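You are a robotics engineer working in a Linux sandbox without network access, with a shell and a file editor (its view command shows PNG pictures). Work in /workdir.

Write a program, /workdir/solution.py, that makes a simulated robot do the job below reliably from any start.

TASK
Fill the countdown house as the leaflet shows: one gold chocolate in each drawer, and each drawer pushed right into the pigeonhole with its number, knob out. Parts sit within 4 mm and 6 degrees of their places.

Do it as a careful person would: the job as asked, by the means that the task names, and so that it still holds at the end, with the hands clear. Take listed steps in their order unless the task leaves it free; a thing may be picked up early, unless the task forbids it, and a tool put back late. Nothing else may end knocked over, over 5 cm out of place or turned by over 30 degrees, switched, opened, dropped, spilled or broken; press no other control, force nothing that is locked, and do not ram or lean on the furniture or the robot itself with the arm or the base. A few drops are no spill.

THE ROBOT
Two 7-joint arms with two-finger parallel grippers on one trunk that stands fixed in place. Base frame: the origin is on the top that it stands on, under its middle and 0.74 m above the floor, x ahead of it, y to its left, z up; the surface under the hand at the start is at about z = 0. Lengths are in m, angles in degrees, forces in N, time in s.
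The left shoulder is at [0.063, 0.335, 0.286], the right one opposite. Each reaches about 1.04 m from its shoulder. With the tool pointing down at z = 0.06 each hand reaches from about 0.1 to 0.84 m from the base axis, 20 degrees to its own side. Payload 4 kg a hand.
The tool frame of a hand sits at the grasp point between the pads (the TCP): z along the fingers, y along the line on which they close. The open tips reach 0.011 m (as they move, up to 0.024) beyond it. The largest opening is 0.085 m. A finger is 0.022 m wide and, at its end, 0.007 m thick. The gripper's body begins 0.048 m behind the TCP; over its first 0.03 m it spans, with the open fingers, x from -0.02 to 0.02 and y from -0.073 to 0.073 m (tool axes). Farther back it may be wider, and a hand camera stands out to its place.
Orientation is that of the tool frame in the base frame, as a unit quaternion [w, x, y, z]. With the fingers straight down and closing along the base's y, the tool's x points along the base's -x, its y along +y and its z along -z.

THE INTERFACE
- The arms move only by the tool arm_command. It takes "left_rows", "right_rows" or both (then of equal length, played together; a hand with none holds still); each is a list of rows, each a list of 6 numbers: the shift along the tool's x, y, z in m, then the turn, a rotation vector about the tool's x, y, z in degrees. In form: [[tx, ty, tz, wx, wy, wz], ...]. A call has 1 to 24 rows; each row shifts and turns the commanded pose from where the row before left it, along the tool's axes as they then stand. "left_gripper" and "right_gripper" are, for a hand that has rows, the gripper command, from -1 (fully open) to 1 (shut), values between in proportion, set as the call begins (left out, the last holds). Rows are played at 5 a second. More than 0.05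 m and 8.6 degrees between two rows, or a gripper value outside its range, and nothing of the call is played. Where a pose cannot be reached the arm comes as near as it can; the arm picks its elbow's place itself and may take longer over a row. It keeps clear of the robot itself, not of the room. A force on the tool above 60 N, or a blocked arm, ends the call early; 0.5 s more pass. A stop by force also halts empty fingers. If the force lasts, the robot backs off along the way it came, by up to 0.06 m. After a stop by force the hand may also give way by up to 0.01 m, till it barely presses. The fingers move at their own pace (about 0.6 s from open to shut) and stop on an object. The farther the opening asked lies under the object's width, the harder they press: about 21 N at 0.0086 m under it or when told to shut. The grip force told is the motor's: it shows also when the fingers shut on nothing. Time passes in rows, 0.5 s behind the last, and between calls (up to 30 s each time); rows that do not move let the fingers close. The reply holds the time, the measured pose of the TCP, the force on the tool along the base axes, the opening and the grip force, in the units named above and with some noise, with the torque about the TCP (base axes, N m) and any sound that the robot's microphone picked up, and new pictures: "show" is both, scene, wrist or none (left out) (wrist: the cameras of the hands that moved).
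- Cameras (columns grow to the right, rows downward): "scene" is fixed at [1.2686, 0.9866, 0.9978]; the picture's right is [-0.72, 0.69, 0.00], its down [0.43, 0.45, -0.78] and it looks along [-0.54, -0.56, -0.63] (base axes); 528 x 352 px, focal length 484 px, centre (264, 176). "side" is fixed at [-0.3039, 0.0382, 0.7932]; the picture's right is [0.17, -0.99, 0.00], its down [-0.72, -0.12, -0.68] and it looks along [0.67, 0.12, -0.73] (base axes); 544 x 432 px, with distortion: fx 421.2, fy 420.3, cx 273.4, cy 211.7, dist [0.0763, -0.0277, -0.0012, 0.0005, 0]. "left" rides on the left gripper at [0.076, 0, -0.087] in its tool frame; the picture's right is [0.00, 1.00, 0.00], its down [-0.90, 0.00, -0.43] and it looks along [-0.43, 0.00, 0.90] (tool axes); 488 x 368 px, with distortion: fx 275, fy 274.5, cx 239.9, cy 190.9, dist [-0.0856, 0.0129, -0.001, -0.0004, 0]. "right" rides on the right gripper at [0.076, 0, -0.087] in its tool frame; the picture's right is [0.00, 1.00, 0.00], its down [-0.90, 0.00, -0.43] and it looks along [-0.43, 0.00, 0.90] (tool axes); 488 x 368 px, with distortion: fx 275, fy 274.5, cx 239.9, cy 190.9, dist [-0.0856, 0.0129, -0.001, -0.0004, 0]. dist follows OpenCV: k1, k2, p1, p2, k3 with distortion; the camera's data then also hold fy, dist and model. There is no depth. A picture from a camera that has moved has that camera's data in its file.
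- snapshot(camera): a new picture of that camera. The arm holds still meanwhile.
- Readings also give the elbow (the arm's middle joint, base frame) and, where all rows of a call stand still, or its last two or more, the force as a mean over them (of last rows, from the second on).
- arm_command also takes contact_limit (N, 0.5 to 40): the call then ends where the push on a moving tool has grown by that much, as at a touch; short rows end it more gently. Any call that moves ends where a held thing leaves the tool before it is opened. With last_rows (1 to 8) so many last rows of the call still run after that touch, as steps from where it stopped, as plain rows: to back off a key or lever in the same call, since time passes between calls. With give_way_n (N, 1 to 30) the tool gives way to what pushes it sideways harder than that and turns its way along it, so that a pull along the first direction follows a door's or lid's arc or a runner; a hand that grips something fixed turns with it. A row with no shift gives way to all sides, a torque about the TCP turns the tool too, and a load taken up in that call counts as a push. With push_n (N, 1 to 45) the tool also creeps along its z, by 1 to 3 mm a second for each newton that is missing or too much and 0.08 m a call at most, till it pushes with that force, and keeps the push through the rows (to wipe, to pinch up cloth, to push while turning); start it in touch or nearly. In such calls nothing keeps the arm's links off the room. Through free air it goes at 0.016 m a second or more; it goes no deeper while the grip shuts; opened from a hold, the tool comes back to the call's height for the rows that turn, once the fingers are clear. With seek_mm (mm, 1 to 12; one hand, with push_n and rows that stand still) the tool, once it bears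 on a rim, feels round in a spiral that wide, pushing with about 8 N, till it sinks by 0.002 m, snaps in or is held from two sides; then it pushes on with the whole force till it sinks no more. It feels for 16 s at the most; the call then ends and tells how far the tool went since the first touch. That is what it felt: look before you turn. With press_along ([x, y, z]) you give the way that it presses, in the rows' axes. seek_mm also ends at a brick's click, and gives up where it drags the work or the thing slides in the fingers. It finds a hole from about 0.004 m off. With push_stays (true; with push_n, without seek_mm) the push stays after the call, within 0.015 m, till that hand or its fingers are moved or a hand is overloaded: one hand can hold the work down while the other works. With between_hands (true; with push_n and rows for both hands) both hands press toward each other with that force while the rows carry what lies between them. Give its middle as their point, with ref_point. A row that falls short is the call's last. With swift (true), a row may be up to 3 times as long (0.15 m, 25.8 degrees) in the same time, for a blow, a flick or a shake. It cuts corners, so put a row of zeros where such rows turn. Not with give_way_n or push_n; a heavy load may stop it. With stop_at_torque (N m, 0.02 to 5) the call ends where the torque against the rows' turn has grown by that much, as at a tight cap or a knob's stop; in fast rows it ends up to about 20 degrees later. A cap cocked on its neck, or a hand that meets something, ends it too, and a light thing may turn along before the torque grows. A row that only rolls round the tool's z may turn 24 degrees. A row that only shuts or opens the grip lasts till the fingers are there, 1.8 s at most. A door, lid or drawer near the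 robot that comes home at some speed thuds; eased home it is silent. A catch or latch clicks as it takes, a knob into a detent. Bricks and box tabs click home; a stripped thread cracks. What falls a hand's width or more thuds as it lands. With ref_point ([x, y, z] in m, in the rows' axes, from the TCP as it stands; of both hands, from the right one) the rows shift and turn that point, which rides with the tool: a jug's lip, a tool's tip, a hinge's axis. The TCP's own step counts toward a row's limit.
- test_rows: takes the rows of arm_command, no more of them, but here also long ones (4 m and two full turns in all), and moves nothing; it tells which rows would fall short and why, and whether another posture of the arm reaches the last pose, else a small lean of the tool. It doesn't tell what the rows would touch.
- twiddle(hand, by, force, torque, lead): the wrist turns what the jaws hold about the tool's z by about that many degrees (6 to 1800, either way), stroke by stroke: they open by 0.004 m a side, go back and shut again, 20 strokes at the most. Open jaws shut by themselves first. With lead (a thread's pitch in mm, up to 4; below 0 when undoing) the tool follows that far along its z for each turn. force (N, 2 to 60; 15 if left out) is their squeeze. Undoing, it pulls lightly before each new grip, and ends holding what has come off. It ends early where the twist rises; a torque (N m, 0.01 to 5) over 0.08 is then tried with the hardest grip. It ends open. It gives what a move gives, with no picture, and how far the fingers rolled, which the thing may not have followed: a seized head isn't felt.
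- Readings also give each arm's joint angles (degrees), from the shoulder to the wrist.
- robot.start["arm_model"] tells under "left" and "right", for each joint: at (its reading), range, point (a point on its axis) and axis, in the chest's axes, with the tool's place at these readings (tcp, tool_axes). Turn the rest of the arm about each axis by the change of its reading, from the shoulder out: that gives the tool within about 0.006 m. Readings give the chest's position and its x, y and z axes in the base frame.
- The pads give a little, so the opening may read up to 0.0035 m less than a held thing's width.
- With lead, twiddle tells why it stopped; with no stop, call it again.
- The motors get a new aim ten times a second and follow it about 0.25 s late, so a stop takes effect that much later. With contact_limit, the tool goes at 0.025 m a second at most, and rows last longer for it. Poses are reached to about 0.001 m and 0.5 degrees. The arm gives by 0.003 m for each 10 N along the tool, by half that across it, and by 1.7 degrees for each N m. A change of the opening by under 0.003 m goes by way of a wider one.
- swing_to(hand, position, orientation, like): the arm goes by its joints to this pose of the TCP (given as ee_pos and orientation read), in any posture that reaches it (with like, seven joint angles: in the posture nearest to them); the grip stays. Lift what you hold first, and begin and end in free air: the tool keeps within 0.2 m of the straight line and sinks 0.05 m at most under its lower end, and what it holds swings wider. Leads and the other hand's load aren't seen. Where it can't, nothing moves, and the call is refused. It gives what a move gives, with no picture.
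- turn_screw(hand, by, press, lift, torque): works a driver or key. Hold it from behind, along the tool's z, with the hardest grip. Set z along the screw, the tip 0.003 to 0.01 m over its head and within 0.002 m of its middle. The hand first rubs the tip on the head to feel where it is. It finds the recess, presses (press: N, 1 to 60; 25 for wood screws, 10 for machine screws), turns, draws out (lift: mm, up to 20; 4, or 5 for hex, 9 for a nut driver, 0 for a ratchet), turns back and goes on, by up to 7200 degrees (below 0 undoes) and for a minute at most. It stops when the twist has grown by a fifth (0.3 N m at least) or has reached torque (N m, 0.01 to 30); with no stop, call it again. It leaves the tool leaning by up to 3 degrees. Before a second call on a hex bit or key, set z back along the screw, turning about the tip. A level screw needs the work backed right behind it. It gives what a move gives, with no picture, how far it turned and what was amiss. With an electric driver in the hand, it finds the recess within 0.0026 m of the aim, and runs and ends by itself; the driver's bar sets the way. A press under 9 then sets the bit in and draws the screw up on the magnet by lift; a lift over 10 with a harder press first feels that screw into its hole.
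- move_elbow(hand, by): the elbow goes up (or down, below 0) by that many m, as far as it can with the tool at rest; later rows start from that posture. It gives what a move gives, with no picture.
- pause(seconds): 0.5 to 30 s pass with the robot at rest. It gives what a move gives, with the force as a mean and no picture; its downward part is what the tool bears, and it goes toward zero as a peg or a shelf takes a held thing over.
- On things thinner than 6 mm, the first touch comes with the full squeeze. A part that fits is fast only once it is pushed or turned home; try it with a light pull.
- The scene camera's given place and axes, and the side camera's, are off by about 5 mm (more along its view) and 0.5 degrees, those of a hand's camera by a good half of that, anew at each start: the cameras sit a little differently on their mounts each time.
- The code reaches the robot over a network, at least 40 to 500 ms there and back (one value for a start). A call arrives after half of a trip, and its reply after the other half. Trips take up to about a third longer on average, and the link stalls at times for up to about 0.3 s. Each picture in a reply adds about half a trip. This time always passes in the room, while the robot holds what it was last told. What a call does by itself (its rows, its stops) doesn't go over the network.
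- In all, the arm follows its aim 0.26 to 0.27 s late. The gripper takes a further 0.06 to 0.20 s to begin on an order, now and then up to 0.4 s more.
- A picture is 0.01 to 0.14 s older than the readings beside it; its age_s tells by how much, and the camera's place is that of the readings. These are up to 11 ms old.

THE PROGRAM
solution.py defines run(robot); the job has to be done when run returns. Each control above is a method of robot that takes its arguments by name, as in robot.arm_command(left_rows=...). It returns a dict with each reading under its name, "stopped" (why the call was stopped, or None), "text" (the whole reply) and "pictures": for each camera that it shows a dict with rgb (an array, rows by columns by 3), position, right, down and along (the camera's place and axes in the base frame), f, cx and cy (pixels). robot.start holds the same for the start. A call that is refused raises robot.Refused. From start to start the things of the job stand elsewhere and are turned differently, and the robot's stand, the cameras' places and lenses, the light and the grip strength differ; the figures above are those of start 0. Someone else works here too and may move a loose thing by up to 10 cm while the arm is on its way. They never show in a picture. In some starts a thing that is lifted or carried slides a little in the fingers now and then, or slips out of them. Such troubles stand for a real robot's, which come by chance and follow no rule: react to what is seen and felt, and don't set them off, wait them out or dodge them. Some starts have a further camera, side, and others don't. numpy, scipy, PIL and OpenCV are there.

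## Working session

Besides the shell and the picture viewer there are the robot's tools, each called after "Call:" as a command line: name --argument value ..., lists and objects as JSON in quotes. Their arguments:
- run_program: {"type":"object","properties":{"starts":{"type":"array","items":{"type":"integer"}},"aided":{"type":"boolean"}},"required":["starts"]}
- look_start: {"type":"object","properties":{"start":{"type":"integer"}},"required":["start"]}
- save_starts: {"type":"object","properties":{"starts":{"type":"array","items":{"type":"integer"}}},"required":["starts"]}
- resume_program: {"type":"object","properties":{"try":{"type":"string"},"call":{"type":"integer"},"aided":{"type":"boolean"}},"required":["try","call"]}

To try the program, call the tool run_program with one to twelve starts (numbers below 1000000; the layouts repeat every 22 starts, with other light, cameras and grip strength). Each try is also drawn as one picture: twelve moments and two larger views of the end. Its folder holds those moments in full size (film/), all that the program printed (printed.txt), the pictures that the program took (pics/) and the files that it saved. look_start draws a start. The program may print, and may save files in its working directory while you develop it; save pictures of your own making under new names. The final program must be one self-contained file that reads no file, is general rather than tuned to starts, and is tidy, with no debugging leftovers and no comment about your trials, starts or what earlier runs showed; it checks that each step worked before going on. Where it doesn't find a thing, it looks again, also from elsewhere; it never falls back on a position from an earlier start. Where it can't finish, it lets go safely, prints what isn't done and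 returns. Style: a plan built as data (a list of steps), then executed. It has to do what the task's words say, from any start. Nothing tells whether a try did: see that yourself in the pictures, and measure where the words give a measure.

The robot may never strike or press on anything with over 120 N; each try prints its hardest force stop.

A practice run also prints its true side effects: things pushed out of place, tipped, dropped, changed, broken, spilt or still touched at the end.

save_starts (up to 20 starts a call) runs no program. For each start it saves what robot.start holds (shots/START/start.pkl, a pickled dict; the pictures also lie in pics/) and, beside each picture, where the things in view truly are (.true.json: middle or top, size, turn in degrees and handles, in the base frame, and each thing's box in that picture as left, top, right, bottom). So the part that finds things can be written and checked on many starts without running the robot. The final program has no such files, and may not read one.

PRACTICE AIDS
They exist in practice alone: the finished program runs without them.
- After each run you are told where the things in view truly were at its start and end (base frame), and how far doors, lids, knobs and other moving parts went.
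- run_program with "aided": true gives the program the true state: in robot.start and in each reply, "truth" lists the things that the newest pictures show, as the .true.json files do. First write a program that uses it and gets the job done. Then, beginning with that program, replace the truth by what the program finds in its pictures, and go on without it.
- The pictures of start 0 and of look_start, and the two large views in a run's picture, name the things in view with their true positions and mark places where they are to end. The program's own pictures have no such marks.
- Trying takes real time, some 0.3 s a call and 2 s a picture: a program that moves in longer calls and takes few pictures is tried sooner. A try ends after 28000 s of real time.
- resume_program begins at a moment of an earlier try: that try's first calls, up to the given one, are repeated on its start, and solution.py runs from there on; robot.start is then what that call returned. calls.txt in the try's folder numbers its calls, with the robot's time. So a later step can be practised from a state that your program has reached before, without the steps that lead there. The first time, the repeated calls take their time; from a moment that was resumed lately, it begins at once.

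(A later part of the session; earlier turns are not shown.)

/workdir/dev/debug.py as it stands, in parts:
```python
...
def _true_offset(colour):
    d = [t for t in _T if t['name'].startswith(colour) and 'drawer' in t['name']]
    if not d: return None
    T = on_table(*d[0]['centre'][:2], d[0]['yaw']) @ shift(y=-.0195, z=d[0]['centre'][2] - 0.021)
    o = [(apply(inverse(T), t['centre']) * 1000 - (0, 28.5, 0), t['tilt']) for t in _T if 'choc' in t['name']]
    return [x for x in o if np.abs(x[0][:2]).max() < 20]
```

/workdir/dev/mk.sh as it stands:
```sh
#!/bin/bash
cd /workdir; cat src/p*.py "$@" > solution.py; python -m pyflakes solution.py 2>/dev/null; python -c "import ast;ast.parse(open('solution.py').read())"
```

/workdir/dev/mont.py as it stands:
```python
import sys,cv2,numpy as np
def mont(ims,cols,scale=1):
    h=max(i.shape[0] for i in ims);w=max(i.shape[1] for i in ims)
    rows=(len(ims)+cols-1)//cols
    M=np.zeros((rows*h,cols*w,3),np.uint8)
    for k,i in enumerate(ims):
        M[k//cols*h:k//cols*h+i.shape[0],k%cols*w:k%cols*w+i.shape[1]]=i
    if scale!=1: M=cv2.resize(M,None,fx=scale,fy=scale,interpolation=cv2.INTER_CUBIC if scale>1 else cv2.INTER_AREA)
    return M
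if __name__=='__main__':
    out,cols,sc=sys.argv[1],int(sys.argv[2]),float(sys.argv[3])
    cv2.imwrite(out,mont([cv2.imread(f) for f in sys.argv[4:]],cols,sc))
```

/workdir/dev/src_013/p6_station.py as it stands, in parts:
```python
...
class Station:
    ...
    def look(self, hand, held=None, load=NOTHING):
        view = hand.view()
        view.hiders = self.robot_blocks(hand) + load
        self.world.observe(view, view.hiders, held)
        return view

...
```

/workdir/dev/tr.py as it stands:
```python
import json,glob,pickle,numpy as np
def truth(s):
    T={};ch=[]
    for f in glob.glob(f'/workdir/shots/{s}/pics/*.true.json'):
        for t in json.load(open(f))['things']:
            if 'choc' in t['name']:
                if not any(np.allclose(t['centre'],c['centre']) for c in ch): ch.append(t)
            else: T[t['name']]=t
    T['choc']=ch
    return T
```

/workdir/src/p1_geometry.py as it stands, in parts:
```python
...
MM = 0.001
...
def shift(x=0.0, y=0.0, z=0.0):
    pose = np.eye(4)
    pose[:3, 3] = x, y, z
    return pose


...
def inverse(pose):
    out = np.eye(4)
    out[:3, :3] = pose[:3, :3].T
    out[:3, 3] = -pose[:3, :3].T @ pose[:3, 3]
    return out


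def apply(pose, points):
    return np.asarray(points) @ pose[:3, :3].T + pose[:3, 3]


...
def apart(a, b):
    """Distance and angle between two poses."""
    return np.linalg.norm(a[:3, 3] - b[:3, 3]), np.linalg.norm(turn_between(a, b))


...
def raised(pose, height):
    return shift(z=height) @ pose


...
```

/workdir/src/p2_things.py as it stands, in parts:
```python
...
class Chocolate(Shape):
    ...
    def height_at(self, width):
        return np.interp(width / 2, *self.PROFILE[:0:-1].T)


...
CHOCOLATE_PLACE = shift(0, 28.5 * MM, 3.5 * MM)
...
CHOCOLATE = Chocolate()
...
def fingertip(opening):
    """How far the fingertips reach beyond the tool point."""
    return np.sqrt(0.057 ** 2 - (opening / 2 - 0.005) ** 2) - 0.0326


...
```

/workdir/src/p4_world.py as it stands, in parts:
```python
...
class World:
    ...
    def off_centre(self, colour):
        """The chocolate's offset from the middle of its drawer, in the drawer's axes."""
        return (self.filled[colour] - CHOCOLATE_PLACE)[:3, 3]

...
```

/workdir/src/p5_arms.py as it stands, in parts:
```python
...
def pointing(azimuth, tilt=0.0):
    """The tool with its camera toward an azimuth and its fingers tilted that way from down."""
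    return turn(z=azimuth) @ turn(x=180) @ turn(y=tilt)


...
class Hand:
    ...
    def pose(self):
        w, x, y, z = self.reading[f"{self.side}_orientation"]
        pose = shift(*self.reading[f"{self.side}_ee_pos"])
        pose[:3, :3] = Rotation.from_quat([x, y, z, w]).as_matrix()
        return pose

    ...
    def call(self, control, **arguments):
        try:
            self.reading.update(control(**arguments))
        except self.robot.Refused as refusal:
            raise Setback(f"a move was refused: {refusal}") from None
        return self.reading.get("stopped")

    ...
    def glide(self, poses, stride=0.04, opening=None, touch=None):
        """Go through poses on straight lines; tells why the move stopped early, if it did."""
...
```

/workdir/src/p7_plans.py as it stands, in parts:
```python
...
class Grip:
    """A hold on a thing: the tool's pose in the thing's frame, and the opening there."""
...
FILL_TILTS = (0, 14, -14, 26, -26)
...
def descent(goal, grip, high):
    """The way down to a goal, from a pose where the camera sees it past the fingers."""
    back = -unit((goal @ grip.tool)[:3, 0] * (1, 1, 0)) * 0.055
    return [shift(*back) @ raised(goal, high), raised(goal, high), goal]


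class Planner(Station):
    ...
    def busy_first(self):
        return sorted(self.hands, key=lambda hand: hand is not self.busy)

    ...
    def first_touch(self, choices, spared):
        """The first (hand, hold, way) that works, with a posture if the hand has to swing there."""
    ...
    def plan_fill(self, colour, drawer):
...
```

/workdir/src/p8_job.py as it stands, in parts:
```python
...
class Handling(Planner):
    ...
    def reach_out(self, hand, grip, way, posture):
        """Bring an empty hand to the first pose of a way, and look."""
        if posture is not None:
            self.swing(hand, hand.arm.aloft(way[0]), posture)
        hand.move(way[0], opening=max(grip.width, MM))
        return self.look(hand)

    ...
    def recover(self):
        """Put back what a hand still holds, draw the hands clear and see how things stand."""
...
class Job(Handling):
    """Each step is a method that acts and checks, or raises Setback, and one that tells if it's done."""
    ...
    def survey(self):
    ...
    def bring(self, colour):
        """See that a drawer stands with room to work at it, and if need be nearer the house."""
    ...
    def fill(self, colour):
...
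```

```bash
cd /workdir && cat runs/015_start1/printed.txt; grep -n -A7 "pinch" runs/015_start1/log.txt | cut -c1-200 | sed -n 1,140p
```

```text
red fill [(array([ 1. ,  0.2, 15. ]), 0)]
   moved [(10, 0)] [(array([ 8.8, -0.8, 15. ]), 0)] [ 9. -1.  0.]
   centred [(array([ 4.5, -0.7, 15. ]), 0)] [ 5.  -0.5  0. ]
   centred [(array([ 1. , -1.3, 15. ]), 0)] [ 1. -2.  0.]
orange fill [(array([-0.4, -0.5, 15. ]), 0)]
   moved [(0, 13)] [(array([ 1.1,  0.9, 15. ]), 0)] [ 1.   0.5 -0. ]
yellow fill [(array([ 0.5,  0.9, 15. ]), 0)]
   moved [(0, -13)] [(array([-0.4, -2.6, 15. ]), 0)] [ 0.  -2.5  0. ]
green fill [(array([ 1.6, -1.1, 15. ]), 0)]
   moved [(-9, 0)] [(array([-3.6, -0.8, 15. ]), 0)] [-4. -1. -0.]
   centred [(array([-0.1,  0.2, 15. ]), 0)] [-0.5 -0.  -0. ]
teal fill [(array([-0.1, -0.5, 15. ]), 0)]
   moved [(4, 0), (0, 9)] [(array([ 0.5,  0.2, 15. ]), 0)] [-0.5  0.  -0. ]
blue fill [(array([ 3.3, -1.5, 15. ]), 0)]
   moved [(0, 5), (7, 0)] [(array([ 5.5, -0.6, 15. ]), 0)] [ 6. -0. -0.]
   centred [(array([ 1. ,  0.4, 15. ]), 0)] [ 1.  0. -0.]
purple fill [(array([ 1.6, -0.2, 15. ]), 0)]
   moved [(0, 7), (-10, 0)] [(array([-4.1, -1.1, 15. ]), 0)] [-4. -1. -0.]
   centred [(array([-1.5, -0.6, 15. ]), 0)] [-2. -1. -0.]
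pink SETBACK the right hand fell short
pink fill []
   moved [(-5, 0), (0, -13)] [] [0.  0.5 0. ]
77:pinch 13.154858552649332 [-10.   0.   0.]
78-    165.3s cpu 13 right 2 [ 563.9 -323.8   43.1] [  1.  44.   1.  94.  -1.  42. 137.]  open 18.3 2N [0.6, -0.3, 1.7] stopped in row 2 (right hand): the held thing left the tool; the commanded pose 
79-    167.5s cpu 13 right 8 [ 556.  -315.9   42.9] [  2.  44.   1.  95.  -1.  41. 136.]  open 18.3 1N [1.0, -0.8, 1.6]  
80-          err [ 1.2  0.4  0.2 -0.1  0.  -0. ] 3
81-    168.7s cpu 13 right 2 [ 555.8 -316.    42. ] [  2.  44.   1.  95.  -1.  41. 136.]  open 25.8 0N [-0.2, -0.5, 1.5]  
82-    169.8s cpu 13 right 3 [ 555.7 -316.7   43.8] [  2.  44.   1.  95.  -1.  41. 136.]  open 26.0 0N [-0.1, 0.0, -0.5]  
83-          err [-0.4 -0.6  0.2  0.   0.   0. ] 
84-    171.2s cpu 13 right 2 [ 555.7 -316.6   43.7] [  2.  44.   1.  95.  -1.  41. 136.]  open 22.9 0N [0.9, -0.3, -0.2]  
--
98:pinch 14.6550507293636 [ 9. -1.  0.]
99-    183.1s cpu 14 right 2 [ 558.8 -318.7   43.9] [  1.  44.   0.  95.  -0.  42. 136.]  open 17.4 3N [-1.0, -0.2, 3.5]  
100-    184.5s cpu 14 right 7 [ 562.4 -322.1   44.9] [  1.  44.   0.  94.  -0.  42. 136.]  open 16.2 0N [-0.1, -0.3, 1.7] stopped in row 4 (right hand): the held thing left the tool; the commanded pos
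101-          err [ 4.1  0.  -1.   0.1 -0.   0. ] 3
102-    185.8s cpu 14 right 2 [ 562.2 -321.9   44.9] [  1.  44.   0.  94.  -0.  42. 136.]  open 25.6 0N [-0.7, 0.1, 0.5]  
103-    187.0s cpu 14 right 3 [ 562.4 -321.9   45.7] [  1.  44.   0.  94.  -0.  42. 136.]  open 25.6 0N [0.4, -0.1, 0.2]  
104-          err [-0.1  0.1  1.2 -0.1  0.  -0. ] 
105-    188.4s cpu 14 right 2 [ 562.4 -321.9   45.7] [  1.  44.   0.  94.  -0.  42. 136.]  open 22.3 0N [-1.1, -0.3, -0.3]  
--
119:pinch 13.854858553660081 [ 5.  -0.5  0. ]
120-    200.4s cpu 15 right 2 [ 561.7 -319.    43.2] [  1.  44.   0.  94.   0.  42. 135.]  open 18.1 2N [0.3, 0.3, 2.2]  
121-    202.1s cpu 15 right 6 [ 564.6 -321.6   43.7] [  1.  44.   0.  94.   0.  42. 135.]  open 17.7 2N [-0.3, -0.1, 0.8] stopped in row 5 (right hand): the force on the tool changed by as much as was
122-          err [ 1.1  0.1 -0.5  0.1  0.1 -0. ] 3
123-    203.3s cpu 15 right 2 [ 564.5 -321.7   43.8] [  1.  44.   0.  94.   0.  42. 135.]  open 25.0 0N [-0.3, -0.7, 0.4]  
124-    204.4s cpu 15 right 3 [ 564.5 -321.6   45.6] [  1.  44.   0.  94.   0.  42. 135.]  open 25.0 0N [-0.1, -0.1, 0.3]  
125-          err [0.1 0.1 0.2 0.  0.  0. ] 
126-    205.6s cpu 15 right 2 [ 564.5 -321.6   45.5] [  1.  44.   0.  94.   0.  42. 135.]  open 21.8 0N [0.1, 1.0, -0.3]  
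--
171:pinch 16.692971880738913 [  0. -13.   0.]
172-    269.8s cpu 18 right 2 [ 615.7 -120.8   46.8] [  23.   53.    4.   72.   -4.   55. -156.]  open 11.8 0N [0.3, 1.9, 3.5]  
173-    271.2s cpu 18 right 9 [ 612.4 -123.6   47. ] [  23.   53.    4.   73.   -4.   55. -155.]  open 11.8 1N [-0.3, 0.2, 0.7] stopped in row 4 (right hand): the force on the tool changed by as much 
174-          err [-8.7  0.2 -0.2  0.1  0.1  0. ] 3
175-    272.4s cpu 18 right 2 [ 612.2 -123.8   46.2] [  22.   53.    4.   73.   -4.   55. -155.]  open 20.0 0N [0.0, -0.9, 1.3]  
176-    273.6s cpu 18 right 3 [ 612.3 -123.7   47. ] [  23.   53.    4.   73.   -4.   55. -155.]  open 20.0 0N [-0.5, -0.4, 0.2]  
177-          err [-0.1  0.   1.2 -0.  -0.   0.1] 
178-    274.8s cpu 18 right 2 [ 612.4 -123.7   47.1] [  23.   53.    4.   73.   -4.   55. -155.]  open 15.8 0N [-1.0, -0.2, -0.7]  
--
219:pinch 17.49297175332649 [ 0. 13.  0.]
220-    328.9s cpu 21 right 2 [446.8 -81.7  46.8] [ 48.  41.  23. 104. -24.  39.  37.]  open 9.9 0N [0.2, 0.0, 3.4]  
221-    330.6s cpu 21 right 9 [450.8 -77.1  47.2] [ 48.  42.  23. 103. -24.  40.  36.]  open 9.9 0N [-0.3, -0.3, 0.7] stopped in row 5 (right hand): the force on the tool changed by as much as was ask
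222-          err [-6.9 -0.1 -0.4  0.   0.  -0. ] 3
223-    332.0s cpu 21 right 2 [450.9 -77.1  46.7] [ 48.  42.  23. 103. -24.  40.  36.]  open 19.5 0N [-0.2, 0.9, 0.1]  
224-    333.2s cpu 21 right 3 [450.7 -77.4  48.2] [ 48.  42.  23. 103. -24.  40.  36.]  open 19.5 0N [0.2, -0.1, -1.2]  
225-          err [-0.4  0.1  0.5 -0.   0.1 -0. ] 
226-    334.4s cpu 21 right 2 [450.7 -77.4  48.2] [ 48.  42.  23. 103. -24.  40.  36.]  open 16.3 0N [0.5, 0.2, 0.2]  
--
268:pinch 13.15524311144569 [9. 0. 0.]
269-    386.9s cpu 24 right 2 [ 771.  -283.2   42.1] [  4.  72.   3.  28.  -3.  79. -52.]  open 19.2 2N [0.1, 0.3, 3.4]  
270-    388.5s cpu 24 right 7 [ 774.8 -288.    42.5] [  4.  74.   3.  26.  -3.  80. -52.]  open 18.7 1N [-0.1, -1.1, 1.0] stopped in row 5 (right hand): the force on the tool changed by as much as was
271-          err [-2.9  0.3 -0.4 -0.   0.   0. ] 3
272-    389.7s cpu 24 right 2 [ 774.7 -287.8   42.4] [  4.  74.   3.  26.  -3.  80. -52.]  open 25.6 0N [-0.4, 0.5, -0.5]  
273-    390.9s cpu 24 right 3 [ 774.7 -287.5   44.4] [  4.  74.   3.  26.  -3.  80. -52.]  open 25.6 0N [0.2, 0.0, -0.3]  
274-          err [-0.2 -0.2 -0.   0.   0.   0. ] 
275-    392.2s cpu 24 right 2 [ 774.7 -287.5   44.3] [  4.  74.   3.  26.  -3.  80. -52.]  open 22.2 0N [-0.4, -0.6, 0.5]  
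--
289:pinch 14.655291185287401 [-4. -1. -0.]
290-    404.3s cpu 26 right 2 [ 777.4 -286.4   44.3] [  4.  74.   4.  24.  -4.  81. -51.]  open 16.3 2N [0.2, -0.7, 2.5]  
291-    406.0s cpu 26 right 6 [ 775.  -284.1   44.5] [  4.  74.   4.  25.  -4.  81. -52.]  open 16.3 1N [-0.5, 0.5, 0.5] stopped in row 5 (right hand): the force on the tool changed by as much as was 
292-          err [ 0.7  0.3 -0.2 -0.3 -0.   0. ] 3
293-    407.2s cpu 26 right 2 [ 774.9 -284.1   44.4] [  4.  74.   4.  25.  -4.  81. -52.]  open 26.0 0N [0.5, -0.5, 0.4]  
294-    408.4s cpu 26 right 3 [ 774.6 -284.    46.4] [  4.  74.   4.  25.  -4.  81. -52.]  open 26.0 0N [-0.3, -0.2, -0.4]  
295-          err [-0.3  0.2 -0.   0.   0.   0. ] 
296-    409.8s cpu 26 right 2 [ 774.6 -284.    46.3] [  4.  74.   4.  25.  -4.  81. -52.]  open 22.0 0N [0.2, 0.2, 0.4]  
--
338:pinch 13.054858516482893 [-4.  0.  0.]
339-    458.9s cpu 29 right 2 [ 480.2 -177.9   41.8] [ 19.  40.  -1. 106.   0.  35. 114.]  open 19.5 4N [-1.1, -0.5, 3.3]  
340-    460.5s cpu 29 right 6 [ 477.8 -174.8   42.4] [ 21.  39.   1. 106.  -1.  34. 115.]  open 19.0 1N [0.0, -0.1, 0.7] stopped in row 5 (right hand): the force on the tool changed by as much as was 
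341-          err [-0.1  0.4 -0.6 -0.2 -0.1 -0. ] 3
342-    461.7s cpu 29 right 2 [ 477.6 -175.    43. ] [ 21.  39.   1. 106.  -1.  34. 115.]  open 25.3 0N [0.4, 0.9, 1.7]  
343-    462.8s cpu 29 right 3 [ 478.2 -175.3   45.3] [ 21.  39.   1. 106.  -1.  35. 115.]  open 25.3 0N [0.3, 0.4, -0.7]  
344-          err [-0.6  0.2 -0.3  0.   0.   0. ] 
345-    464.0s cpu 29 right 2 [ 478.2 -175.3   45.3] [ 21.  39.   1. 106.  -1.  35. 115.]  open 21.9 0N [-0.3, -0.3, -0.2]  
--
361:pinch 20.692971919595966 [ 0. -9.  0.]
362-    479.5s cpu 30 right 2 [ 483.9 -172.7   48.9] [ 35.  40.  23. 105. -24.  39.  46.]  open 0.1 21N [0.2, 0.9, 0.7]  
363-    480.7s cpu 30 right 7 [ 480.8 -175.1   48.8] [ 35.  40.  23. 106. -24.  39.  46.]  open 0.1 24N [0.2, 0.2, -0.5] stopped in row 4 (right hand): the held thing left the tool; the commanded pose
364-          err [ 5.1 -0.5  0.1  0.   0.   0.1] 3
365-    482.1s cpu 30 right 2 [ 480.9 -175.1   48.9] [ 35.  40.  23. 106. -24.  39.  46.]  open 20.3 0N [-0.2, 0.0, 0.8]  
366-    483.3s cpu 30 right 3 [ 480.9 -174.4   51. ] [ 35.  40.  23. 106. -24.  39.  46.]  open 20.3 0N [-0.3, 1.0, 0.4]  
367-          err [ 0.5 -0.5 -0.1  0.   0.   0. ] 
368-    485.0s cpu 30 right 2 [ 480.9 -174.5   51.1] [ 35.  40.  23. 106. -24.  39.  46.]  open 16.0 0N [-0.7, -0.2, 0.0]  
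--
412:pinch 20.293215416180914 [ 0. -5.  0.]
413-    534.7s cpu 33 right 2 [ 530.8 -242.1   48.6] [ 26.  43.  23. 100. -23.  42.  48.]  open 0.1 21N [0.7, 0.0, 1.3]  
414-    535.9s cpu 33 right 6 [ 528.5 -242.4   48.9] [ 26.  43.  23. 100. -23.  42.  48.]  open 0.1 21N [-0.3, 0.9, 1.0] stopped in row 4 (right hand): the held thing left the tool; the commanded pose
415-          err [ 3.  -1.2 -0.3  0.1  0.  -0. ] 3
416-    537.3s cpu 33 right 2 [ 528.5 -243.5   49. ] [ 25.  43.  23. 100. -23.  42.  48.]  open 20.4 0N [0.6, -0.5, 1.8]  
417-    538.5s cpu 33 right 3 [ 528.  -242.4   51.1] [ 26.  42.  23. 100. -23.  42.  47.]  open 20.4 0N [0.5, 1.1, -0.2]  
418-          err [ 0.3 -1.2 -0.1  0.   0.   0. ] 
419-    540.2s cpu 33 right 2 [ 528.  -242.4   51.1] [ 26.  42.  23. 100. -23.  42.  48.]  open 16.2 0N [0.6, 0.0, 0.1]  
--
433:pinch 13.955435606845773 [-7.  0.  0.]
434-    555.0s cpu 34 right 2 [ 530.2 -246.1   42.9] [ 10.  42.  -0. 100.   1.  38. 117.]  open 18.4 3N [-0.1, 0.2, 3.0]  
435-    556.6s cpu 34 right 7 [ 525.8 -241.4   43.7] [ 10.  42.  -0. 100.   1.  38. 116.]  open 17.6 1N [-0.2, 0.0, 0.2] stopped in row 6 (right hand): the held thing left the tool; the commanded pose
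436-          err [-0.6 -0.6 -0.8  0.1 -0.1 -0. ] 3
437-    557.8s cpu 34 right 2 [ 526.4 -241.6   43.7] [ 10.  42.  -0. 100.   1.  38. 116.]  open 25.2 0N [-0.4, -0.5, 0.6]  
438-    559.0s cpu 34 right 3 [ 526.6 -241.6   45.7] [ 10.  42.  -1. 100.   1.  39. 116.]  open 25.6 0N [-0.1, -0.2, 0.8]  
439-          err [-0.1  0.2  0.   0.   0.   0. ] 
440-    560.2s cpu 34 right 2 [ 526.6 -241.7   45.7] [ 10.  42.  -1. 100.   1.  39. 116.]  open 22.2 0N [0.3, -0.2, -0.5]  
--
454:pinch 13.655291683204684 [ 6.  0. -0.]
455-    573.0s cpu 36 right 2 [ 526.5 -241.1   42.4] [ 10.  42.  -1. 100.   1.  39. 117.]  open 18.9 2N [-0.5, -0.6, 2.7]  
456-    574.5s cpu 36 right 6 [ 530.4 -245.4   44.5] [  9.  42.  -2.  99.   1.  39. 118.]  open 17.0 0N [0.5, 0.2, -0.2] stopped in row 5 (right hand): the held thing left the tool; the commanded pose
457-          err [ 0.2  0.4 -2.1 -0.3 -0.  -0. ] 3
458-    575.7s cpu 36 right 2 [ 529.5 -245.1   43.6] [  9.  42.  -2.  99.   1.  39. 118.]  open 25.1 0N [0.4, -0.4, 0.1]  
459-    576.9s cpu 36 right 3 [ 529.7 -245.3   45.7] [  9.  42.  -2.  99.   1.  39. 118.]  open 25.1 0N [-0.4, 0.5, -0.3]  
460-          err [-0.3  0.  -0.1  0.  -0.  -0.2] 
461-    578.1s cpu 36 right 2 [ 529.7 -245.3   45.7] [  9.  42.  -2.  99.   1.  39. 118.]  open 22.1 0N [1.0, -0.6, 0.9]  
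--
503:pinch 18.992826179050777 [ 0. -7.  0.]
504-    628.4s cpu 39 right 2 [ 682.8 -183.2   47.4] [ 22.  60.  21.  59. -20.  64.  35.]  open 7.3 0N [0.2, 0.7, 2.2]  
505-    630.4s cpu 39 right 7 [ 677.  -187.2   47.8] [ 22.  59.  20.  62. -20.  62.  36.]  open 5.8 0N [0.5, 0.3, 2.0]  
506-          err [-0.  -0.3 -0.4 -0.4  0.5 -0. ] 3
507-    631.8s cpu 39 right 2 [ 677.  -187.3   46.6] [ 22.  59.  20.  61. -20.  63.  36.]  open 20.2 0N [-0.6, -0.8, 1.2]  
508-    633.0s cpu 39 right 3 [ 676.8 -188.1   48.5] [ 22.  59.  20.  61. -20.  63.  36.]  open 20.2 0N [-0.8, -0.5, 0.2]  
509-          err [-0.6  0.5  0.1 -0.   0.1 -0. ] 
510-    634.4s cpu 39 right 2 [ 676.8 -188.    48.6] [ 22.  59.  20.  61. -20.  63.  36.]  open 16.8 0N [0.7, -0.1, -0.6]  
--
524:pinch 13.554858530712133 [10.  0.  0.]
525-    648.8s cpu 41 right 2 [ 676.6 -182.4   43.1] [ 30.  62.  40.  62. -38.  67. -44.]  open 18.4 2N [0.1, 0.3, 3.3]  
526-    650.3s cpu 41 right 8 [ 678.9 -185.9   43.4] [ 30.  63.  40.  61. -38.  68. -44.]  open 18.0 1N [0.3, -0.5, 2.6] stopped in row 5 (right hand): the force on the tool changed by as much as was 
527-          err [-5.8  0.3 -0.3 -0.2 -0.1 -0. ] 3
528-    651.5s cpu 41 right 2 [ 678.9 -185.1   42.2] [ 30.  63.  40.  61. -38.  68. -44.]  open 24.7 0N [-1.1, -1.6, 3.8]  
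529-    652.7s cpu 41 right 3 [ 678.7 -185.5   42.9] [ 30.  63.  40.  61. -38.  68. -44.]  open 25.2 0N [0.9, 0.8, 0.1]  
530-          err [ 0.2  0.4  1.3  0.1 -0.2 -0.2] 
531-    653.9s cpu 41 right 2 [ 678.8 -185.5   42.9] [ 30.  63.  40.  61. -38.  68. -44.]  open 22.6 0N [0.6, -0.4, -0.5]  
--
545:pinch 15.1548584926582 [-3.5 -1.  -0. ]
546-    666.0s cpu 42 right 2 [ 682.8 -186.8   44.6] [ 29.  63.  40.  60. -38.  69. -46.]  open 16.2 2N [-0.8, 0.0, 3.0]  
547-    667.8s cpu 42 right 6 [ 681.4 -183.8   45. ] [ 29.  63.  40.  60. -38.  69. -46.]  open 16.2 1N [0.2, -0.4, 2.8] stopped in row 6 (right hand): the force on the tool changed by as much as was 
548-          err [ 0.3 -0.7 -0.4 -0.   0.  -0. ] 3
549-    669.0s cpu 42 right 2 [ 681.4 -183.8   44.9] [ 29.  63.  40.  60. -38.  69. -46.]  open 25.7 0N [0.1, 0.3, 0.7]  
550-    670.2s cpu 42 right 3 [ 681.5 -184.8   46.4] [ 29.  63.  40.  60. -38.  69. -46.]  open 25.7 0N [-0.5, 0.2, -0.1]  
551-          err [0.9 0.5 0.5 0.  0.  0. ] 
552-    671.6s cpu 42 right 2 [ 682.  -184.5   46.8] [ 29.  63.  40.  60. -38.  69. -46.]  open 22.7 0N [0.0, -0.7, 0.3]  
--
615:pinch 12.454906672669363 [5. 0. 0.]
616-    755.9s cpu 46 right 2 [ 688.9 -395.6   41.5] [ -6.  58.   1.  61.  -1.  60. -58.]  open 20.8 6N [0.3, 0.9, 2.6]  
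617-    757.3s cpu 46 right 6 [ 689.  -398.2   42.9] [ -6.  58.   1.  61.  -2.  61. -58.]  open 20.2 4N [-0.5, 0.3, 1.1] stopped in row 4 (right hand): the force on the tool changed by as much as was 
618-          err [-2.6  1.  -1.4 -0.2 -0.1 -0.1] 3
619-    758.5s cpu 46 right 2 [ 689.7 -399.5   43. ] [ -6.  58.   1.  61.  -2.  61. -58.]  open 25.7 0N [-1.4, 1.3, 1.7]  
```

```bash
cd /workdir && grep -n -B8 -A3 "fell short" runs/015_start1/log.txt | cut -c1-220 | head -40; sed -n 612,640p runs/015_start1/log.txt | cut -c1-200; cat dev/ed.py dev/core.py | head -80
```

```text
          err [ 0.2  0.   0.2  0.  -0.2 -0.2] 
    754.7s cpu 46 right 12 [ 688.5 -395.7   40. ] [ -6.  58.   1.  61.  -1.  60. -58.]  open 22.5 0N [0.6, 0.6, 0.5]  
          err [ 1.   0.9  1.   0.  -0.2 -0.2] 1.5
pinch 12.454906672669363 [5. 0. 0.]
    755.9s cpu 46 right 2 [ 688.9 -395.6   41.5] [ -6.  58.   1.  61.  -1.  60. -58.]  open 20.8 6N [0.3, 0.9, 2.6]  
    757.3s cpu 46 right 6 [ 689.  -398.2   42.9] [ -6.  58.   1.  61.  -2.  61. -58.]  open 20.2 4N [-0.5, 0.3, 1.1] stopped in row 4 (right hand): the force on the tool changed by as much as was aske
          err [-2.6  1.  -1.4 -0.2 -0.1 -0.1] 3
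    758.5s cpu 46 right 2 [ 689.7 -399.5   43. ] [ -6.  58.   1.  61.  -2.  61. -58.]  open 25.7 0N [-1.4, 1.3, 1.7]  
    759.7s cpu 46 right 3 [ 689.3 -400.    44.1] [ -6.  58.   1.  60.  -2.  61. -58.]  open 25.7 0N [0.0, 0.7, 0.4]  
          err [ 0.3  0.6  0.9 -0.1 -0.1  0. ] 
    760.9s cpu 46 right 2 [ 689.3 -399.9   44.2] [ -6.  58.   1.  60.  -2.  61. -58.]  open 22.9 0N [-0.1, -0.5, -0.1]  
    763.3s cpu 46 right 9 [ 669.9 -347.5   82.8] [ -0.  52.   2.  66.  -2.  62. -63.]  open 22.9 0N [0.3, 0.4, 0.4]  
          err [ 1.8 -1.9  0.2 -0.2  0.3  0.1] 
  view 67 right
centred [-2.5 29.5  3.5]
    767.4s cpu 47 right 14 [ 637.6 -418.    86.6] [-19.  51. -21.  73.  19.  59.  20.]  open 17.0 0N [-0.5, 0.4, 0.3]  
          err [-1.  -1.8  0.6 -0.3  0.4  0.2] 
  view 68 right
    769.3s cpu 47 right 4 [ 683.5 -400.5   88.1] [-15.  56. -20.  59.  18.  67.  20.]  open 17.0 0N [0.5, -0.7, -0.1]  
          err [-0.7  1.2 -0.9  0.3 -0.2 -0.3] 
    770.5s cpu 47 right 3 [ 683.6 -400.5   75.3] [-15.  57. -20.  60.  18.  66.  20.]  open 17.0 0N [-1.0, 0.9, -0.7]  
          err [-0.6  1.2 -0.1  0.4 -0.   0.2] 
    773.6s cpu 47 right 13 [ 684.2 -396.6   46.6] [-14.  59. -19.  62.  19.  61.  18.]  open 17.0 0N [-0.1, -0.1, 0.7] stopped in row 12 (right hand): the force on the tool changed by as much as was a
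          err [ 1.6 -2.1 -1.4 -0.4  0.2  0.2] 1.5
    774.7s cpu 47 right 3 [ 684.4 -396.4   46.7] [-14.  59. -19.  62.  19.  61.  18.]  open 17.0 0N [0.2, -0.1, 0.3]  
          err [ 0.3 -0.1  0.4  0.   0.   0. ] 
pinch 18.893361137674283 [ 0. 13.  0.]
    775.9s cpu 47 right 2 [ 684.4 -396.3   48.2] [-14.  59. -19.  62.  19.  62.  18.]  open 5.7 0N [1.1, 0.7, 0.8]  
    778.3s cpu 47 right 9 [ 695.8 -391.4   47.8] [-13.  60. -19.  59.  19.  63.  19.]  open 5.7 1N [0.1, 0.7, 2.0]  
class Ed:
    def __init__(s,f): s.f='/workdir/src/'+f;s.s=open(s.f).read()
    def rep(s,a,b):
        assert s.s.count(a)==1,(a,s.s.count(a))
        s.s=s.s.replace(a,b);open(s.f,'w').write(s.s)
    def span(s,a,b,new):
        i=s.s.index(a);j=len(s.s) if b is None else s.s.index(b,i)
        s.s=s.s[:i]+new+s.s[j:];open(s.f,'w').write(s.s)
import glob as _g,pickle,time,sys
sys.path.insert(0,'/workdir/dev')
for _f in sorted(_g.glob('/workdir/src/p*.py')): exec(compile(open(_f).read(),_f,'exec'))
from mont import mont
from tr import truth
np.set_printoptions(suppress=True,linewidth=170,precision=2)
_log=lambda *a:None;_six=lambda a,b:np.r_[(inverse(a)@b)[:3,3]*1000,turn_between(a,b)]
def L(run,k): return pickle.load(open(f'/workdir/runs/{run}/p{k:03d}.pkl','rb'))
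def tpose(t):
    T=on_table(*t['centre'][:2],t['yaw'])
    return T@shift(y=-.0195) if 'drawer' in t['name'] else T
def draw(v,items,s=2):
    im=cv2.resize(v.image.astype(np.uint8)[...,::-1]*(0.6+0.4*v.clear[...,None]),None,fx=s,fy=s,interpolation=cv2.INTER_CUBIC).clip(0,255).astype(np.uint8)
    for sh,T in items:
        P,W=sh.edges(apply(inverse(T),v.eye))
        for u in v.project(apply(T,P)): cv2.circle(im,tuple(((u+.5)*s-.5).round().astype(int)),1,(255,0,255),-1)
        for nm,P in sh.paints(apply(inverse(T),v.eye))[1:]:
            for u in v.project(apply(T,P)): cv2.circle(im,tuple(((u+.5)*s-.5).round().astype(int)),1,(255,255,0),-1)
    return im
def V(p,mount=None):
    m=mount if mount is not None else p.get('mount')
    return View(p,np.eye(4) if m is None else m,p['opening'])
def wdraw(v,poses,s=1.5,k=None):
    im=draw(v,[(shape_of(n),T) for n,T in poses.items()],s)
    if k is not None: cv2.putText(im,str(k),(8,24),0,0.8,(0,255,255),2)
    return im
```

```bash
cd /workdir && cat > dev/e9.py <<'EOF'

def _drag(job, c, target, width, mode, azimuth=90):
    w = job.world
    place = w.poses[c] @ CHOCOLATE_PLACE
    choices = []
    for tilt, hand in itertools.product(FILL_TILTS, job.busy_first()):
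        grips = [Grip.at((0, 0, CHOCOLATE.height_at(max(width, 0.0037))), pointing(azimuth + side, tilt), width, 0, 0.004, 0) for side in (0, 180)]
        choices += [(hand, grip, [pose @ grip.tool for pose in descent(place, grip, 0.042)])
                    for grip in sorted(grips, key=lambda grip: apart(place @ grip.tool, hand.pose)[1])]
    hand, grip, way, posture = job.first_touch(choices, c)
    job.reach_out(hand, grip, way, posture)
    before = _true_offset(c); d0 = w.poses[c]
    place = w.poses[c] @ CHOCOLATE_PLACE
    off = w.off_centre(c)
    room = np.array([22 - 13 - 1 - width * 500, 13.0, 0]) * MM if azimuth == 90 else np.array([9.5, 25.5 - 13 - 1 - width * 500, 0]) * MM
    at = np.clip(off, -room, room)
    want = np.r_[target, 0] * MM - off
    if azimuth == 90 and width > 0.005: want[0] = 0
    at2 = at.copy(); at2[1] = np.clip(at[1] + want[1], -room[1], room[1]) - want[1]
    at = np.clip(at2, -room, room)
    start = place @ shift(*at) @ grip.tool
    hand.move(raised(start, 0.042)); hand.move(raised(start, 0.03)); hand.move(raised(start, 0.007), stride=0.005, touch=4)
    hand.glide([raised(start, -0.003)], 0.0015, touch=1.5)
    height = apply(inverse(place) @ hand.pose, (0, 0, fingertip(grip.width)))[2]
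    f0 = hand.reading[hand.side + '_force'][2]
    move = place[:3, :3] @ want
    n = int(np.ceil(np.linalg.norm(move) / 0.002))
    rows = [np.r_[hand.pose[:3, :3].T @ move / n, 0, 0, 0].tolist()] * n + [[0.0] * 6] * 2
    p0 = hand.pose
    if mode == 'plain':
        s = hand.call(job.robot.arm_command, **{hand.side + '_rows': rows})
    else:
        s = hand.call(job.robot.arm_command, **{hand.side + '_rows': rows}, push_n=mode)
    f1 = hand.reading[hand.side + '_force']
    went = place[:3, :3].T @ (hand.pose - p0)[:3, 3] * 1000
    hand.move(raised(hand.pose, 0.045), way[0], stride=0.015)
    job.look(hand)
    after = _true_offset(c)
    print(f'w{width*1000:.0f} {mode} h{height*1000:.1f} f{f0},{f1[2]} went', went, 'choc', (after[0][0] - before[0][0])[:2] if after and before else None, 'tilt', after and after[0][1], 'drawer %.1f' % (apart(d0, w.poses[c])[0] * 1000), (s or '')[20:60])

def run(robot):
    job = Job(robot); w = job.world; job.survey()
    c = 'red'
    if not job.plan_fill(c, w.poses[c]): job.bring(c)
    job.staged[c] = w.poses[c]
    job.fill(c)
    for width in (0.0, 0.009, 0.015):
        for mode in ('plain', 1.0, 2.0):
            for target in ((0, 12), (0, 0)):
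                try:
                    _drag(job, c, target, width, mode)
                except (Setback, KeyError) as e:
                    print(c, 'SETBACK', e); job.recover()
EOF
dev/mk.sh dev/debug.py dev/e9.py
```

```text
(no output)
```

Call:
run_program --starts '[1,6]' --aided true

```text
start 1: the program ran to its end; ended at 394 s after 218 calls; force stops 0; side effects: none; picture: runs/016_start1/film.png
truly, at the start (base frame, m): countdown house middle [0.224, -0.126, 0.109], turned 128.0 degrees; red little drawer middle [0.569, -0.312, 0.021], turned 138.0 degrees; gold chocolate middle [0.316, 0.136, 0.015], turned 125.0 degrees; orange little drawer middle [0.616, -0.12, 0.021], turned 132.0 degrees; gold chocolate middle [0.285, 0.18, 0.015], turned 165.0 degrees; yellow little drawer middle [0.454, -0.072, 0.021], turned 137.0 degrees; gold chocolate middle [0.253, 0.224, 0.015], turned -155.0 degrees; green little drawer middle [0.778, -0.282, 0.021], turned 131.0 degrees; gold chocolate middle [0.222, 0.268, 0.015], turned -115.0 degrees; teal little drawer middle [0.483, -0.17, 0.021], turned 134.0 degrees; gold chocolate middle [0.27, 0.103, 0.015], turned -75.0 degrees; blue little drawer middle [0.534, -0.241, 0.021], turned 127.0 degrees; gold chocolate middle [0.239, 0.147, 0.015], turned -35.0 degrees; purple little drawer middle [0.684, -0.18, 0.021], turned 127.0 degrees; gold chocolate middle [0.208, 0.191, 0.015], turned 5.0 degrees; pink little drawer middle [0.697, -0.393, 0.021], turned 114.0 degrees
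truly, at the end (base frame, m): countdown house middle [0.224, -0.126, 0.109], turned 128.0 degrees; red little drawer middle [0.571, -0.315, 0.021], turned 141.0 degrees; gold chocolate middle [0.316, 0.136, 0.015], turned 125.0 degrees; orange little drawer middle [0.616, -0.12, 0.021], turned 132.0 degrees; gold chocolate middle [0.285, 0.18, 0.015], turned 165.0 degrees; yellow little drawer middle [0.454, -0.072, 0.021], turned 137.0 degrees; gold chocolate middle [0.253, 0.224, 0.015], turned -155.0 degrees; green little drawer middle [0.778, -0.282, 0.021], turned 131.0 degrees; gold chocolate middle [0.222, 0.268, 0.015], turned -115.0 degrees; teal little drawer middle [0.483, -0.17, 0.021], turned 134.0 degrees; gold chocolate middle [0.562, -0.327, 0.015], turned -68.0 degrees; blue little drawer middle [0.534, -0.241, 0.021], turned 127.0 degrees; gold chocolate middle [0.239, 0.147, 0.015], turned -35.0 degrees; purple little drawer middle [0.684, -0.18, 0.021], turned 127.0 degrees; gold chocolate middle [0.208, 0.191, 0.015], turned 5.0 degrees; pink little drawer middle [0.697, -0.393, 0.021], turned 114.0 degrees
w0 plain h21.0 f1.1,0.2 went [-0.2 11.1  0. ] choc [-0.7  0.7] tilt 0 drawer 0.1 
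w0 plain h20.9 f0.3,0.1 went [ 0.6 -0.8  0.2] choc [0. 0.] tilt 0 drawer 0.3 
w0 1.0 h21.0 f0.9,0.6 went [-0.6 11.1  0. ] choc [0.3 5.6] tilt 0 drawer 0.3 
w0 1.0 h21.1 f0.4,0.5 went [ 0.8 -7.3  0. ] choc [0. 0.] tilt 0 drawer 0.2 
w0 2.0 h21.0 f0.8,2.5 went [-0.1  5.1 -0.2] choc [0.1 1.4] tilt 0 drawer 0.3 
w0 2.0 h20.8 f0.8,1.2 went [-0.2 -8.5 -0.1] choc [-0.1 -1.4] tilt 0 drawer 0.1 
w9 plain h19.5 f0.1,0.0 went [0.4 4.9 0.4] choc [0. 0.] tilt 0 drawer 0.1 
w9 plain h19.7 f0.6,1.2 went [ 0.2 -6.9  0. ] choc [-0.8 -2.1] tilt 0 drawer 0.2 
w9 1.0 h19.5 f0.6,1.7 went [0.4 7.3 0.1] choc [0.8 2.1] tilt 0 drawer 0.3 
w9 1.0 h19.9 f0.3,1.1 went [-0.6 -6.7  0. ] choc [-0.7 -0.7] tilt 0 drawer 0.3 
w9 2.0 h19.8 f-0.7,1.8 went [ 0.2  6.4 -0.4] choc [0.1 1.4] tilt 0 drawer 0.5 
w9 2.0 h19.9 f0.4,2.8 went [-0.7 -6.8 -0.6] choc [-1.6 -2.8] tilt 0 drawer 0.5 
w15 plain h19.3 f1.0,0.8 went [1.3 6.6 0.1] choc [1.5 1.3] tilt 0 drawer 0.4 
w15 plain h18.8 f0.5,0.2 went [-0.3 -6.5  0.1] choc [0.3 0. ] tilt 0 drawer 0.7 
w15 1.0 h17.7 f1.0,0.3 went [0.4 4.9 0.3] choc [1.2 2.1] tilt 0 drawer 1.4 
w15 1.0 h18.4 f-0.3,1.0 went [-0.1 -9.  -0.8] choc [-0.1 -1.4] tilt 0 drawer 0.1 
w15 2.0 h17.7 f0.3,2.0 went [-0.2  5.1 -0.4] choc [-0.3  5. ] tilt 0 drawer 0.3 
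w15 2.0 h18.1 f0.5,0.6 went [ -0.6 -10.8  -1. ] choc [-0.2 -5.6] tilt 0 drawer 0.5

start 6: the program ran to its end; ended at 440 s after 222 calls; force stops 0; side effects: none; picture: runs/016_start6/film.png
truly, at the start (base frame, m): countdown house middle [0.242, -0.154, 0.109], turned 140.0 degrees; red little drawer middle [0.453, -0.306, 0.021], turned 176.0 degrees; gold chocolate middle [0.294, 0.161, 0.015], turned 147.0 degrees; orange little drawer middle [0.591, -0.146, 0.021], turned 129.0 degrees; gold chocolate middle [0.249, 0.19, 0.015], turned -173.0 degrees; yellow little drawer middle [0.434, -0.17, 0.021], turned 143.0 degrees; gold chocolate middle [0.204, 0.22, 0.015], turned -133.0 degrees; green little drawer middle [0.745, -0.26, 0.021], turned 115.0 degrees; gold chocolate middle [0.159, 0.25, 0.015], turned -93.0 degrees; teal little drawer middle [0.517, -0.035, 0.021], turned 107.0 degrees; gold chocolate middle [0.263, 0.114, 0.015], turned -53.0 degrees; blue little drawer middle [0.554, -0.255, 0.021], turned 137.0 degrees; gold chocolate middle [0.218, 0.143, 0.015], turned -13.0 degrees; purple little drawer middle [0.686, -0.201, 0.021], turned 130.0 degrees; gold chocolate middle [0.173, 0.173, 0.015], turned 27.0 degrees; pink little drawer middle [0.597, -0.47, 0.021], turned 126.0 degrees
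truly, at the end (base frame, m): countdown house middle [0.242, -0.154, 0.109], turned 140.0 degrees; red little drawer middle [0.451, -0.305, 0.021], turned 176.0 degrees; gold chocolate middle [0.294, 0.161, 0.015], turned 147.0 degrees; orange little drawer middle [0.591, -0.146, 0.021], turned 129.0 degrees; gold chocolate middle [0.249, 0.19, 0.015], turned -173.0 degrees; yellow little drawer middle [0.434, -0.17, 0.021], turned 143.0 degrees; gold chocolate middle [0.204, 0.22, 0.015], turned -133.0 degrees; green little drawer middle [0.745, -0.26, 0.021], turned 115.0 degrees; gold chocolate middle [0.159, 0.25, 0.015], turned -93.0 degrees; teal little drawer middle [0.517, -0.035, 0.021], turned 107.0 degrees; gold chocolate middle [0.451, -0.317, 0.015], turned -48.0 degrees; blue little drawer middle [0.554, -0.255, 0.021], turned 137.0 degrees; gold chocolate middle [0.218, 0.143, 0.015], turned -13.0 degrees; purple little drawer middle [0.686, -0.201, 0.021], turned 130.0 degrees; gold chocolate middle [0.173, 0.173, 0.015], turned 27.0 degrees; pink little drawer middle [0.597, -0.47, 0.021], turned 126.0 degrees
w0 plain h20.9 f0.9,2.3 went [-2.8 11.  -0.4] choc [-1.3  4.9] tilt 0 drawer 0.2 
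w0 plain h20.9 f-0.2,0.1 went [-2.1 -3.7  0.3] choc [1.  0.1] tilt 0 drawer 0.2 
w0 1.0 h21.1 f0.5,0.9 went [-2.7  7.6  0. ] choc [-1.2  2.9] tilt 0 drawer 0.1 
w0 1.0 h21.0 f0.1,0.5 went [-0.1 -7.1  0.2] choc [-0.9 -2.1] tilt 0 drawer 0.1 
w0 2.0 h21.1 f0.1,2.2 went [-1.   5.5 -0.3] choc [0.8 3.1] tilt 0 drawer 0.0 
w0 2.0 h21.0 f-0.4,3.1 went [-0.5 -9.2 -0.3] choc [-0.7 -4.1] tilt 0 drawer 0.2 
w9 plain h19.5 f0.0,0.0 went [-0.   8.1  0.4] choc [1.  0.1] tilt 0 drawer 0.3 
w9 plain h19.5 f0.7,-0.1 went [ 0.  -4.8  0.3] choc [0. 0.] tilt 0 drawer 0.1 
w9 1.0 h19.8 f-0.1,0.2 went [-0.7  7.9 -0.1] choc [-0.1  1. ] tilt 0 drawer 0.2 
w9 1.0 h19.7 f1.1,0.2 went [-0.1 -5.6  0. ] choc [ 0.1 -1. ] tilt 0 drawer 0.4 
w9 2.0 h19.8 f0.1,2.4 went [ 0.3  7.  -0.3] choc [0.9 2.1] tilt 0 drawer 0.2 
w9 2.0 h19.9 f0.1,3.1 went [ 0.5 -6.2 -0.6] choc [ 0.1 -1. ] tilt 0 drawer 0.2 
w15 plain h19.4 f0.6,-0.5 went [0.5 6.3 0. ] choc [-1.  -0.1] tilt 0 drawer 0.0 
w15 plain h19.6 f0.6,-0.3 went [ 0.6 -5.7 -0.4] choc [0. 0.] tilt 0 drawer 0.4 
w15 1.0 h19.2 f0.2,0.5 went [-0.   6.1 -1. ] choc [-1.1  0.9] tilt 0 drawer 0.5 
w15 1.0 h17.7 f0.0,2.3 went [ 0.3 -6.3 -0.1] choc [ 0.2 -3. ] tilt 0 drawer 0.4 
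w15 2.0 h17.5 f-0.6,1.6 went [-0.1  8.6 -0.2] choc [-1.4  5.9] tilt 0 drawer 0.2 
w15 2.0 h17.3 f0.5,3.3 went [-0.2 -9.9 -0.1] choc [-0.6 -6.1] tilt 0 drawer 0.2
```

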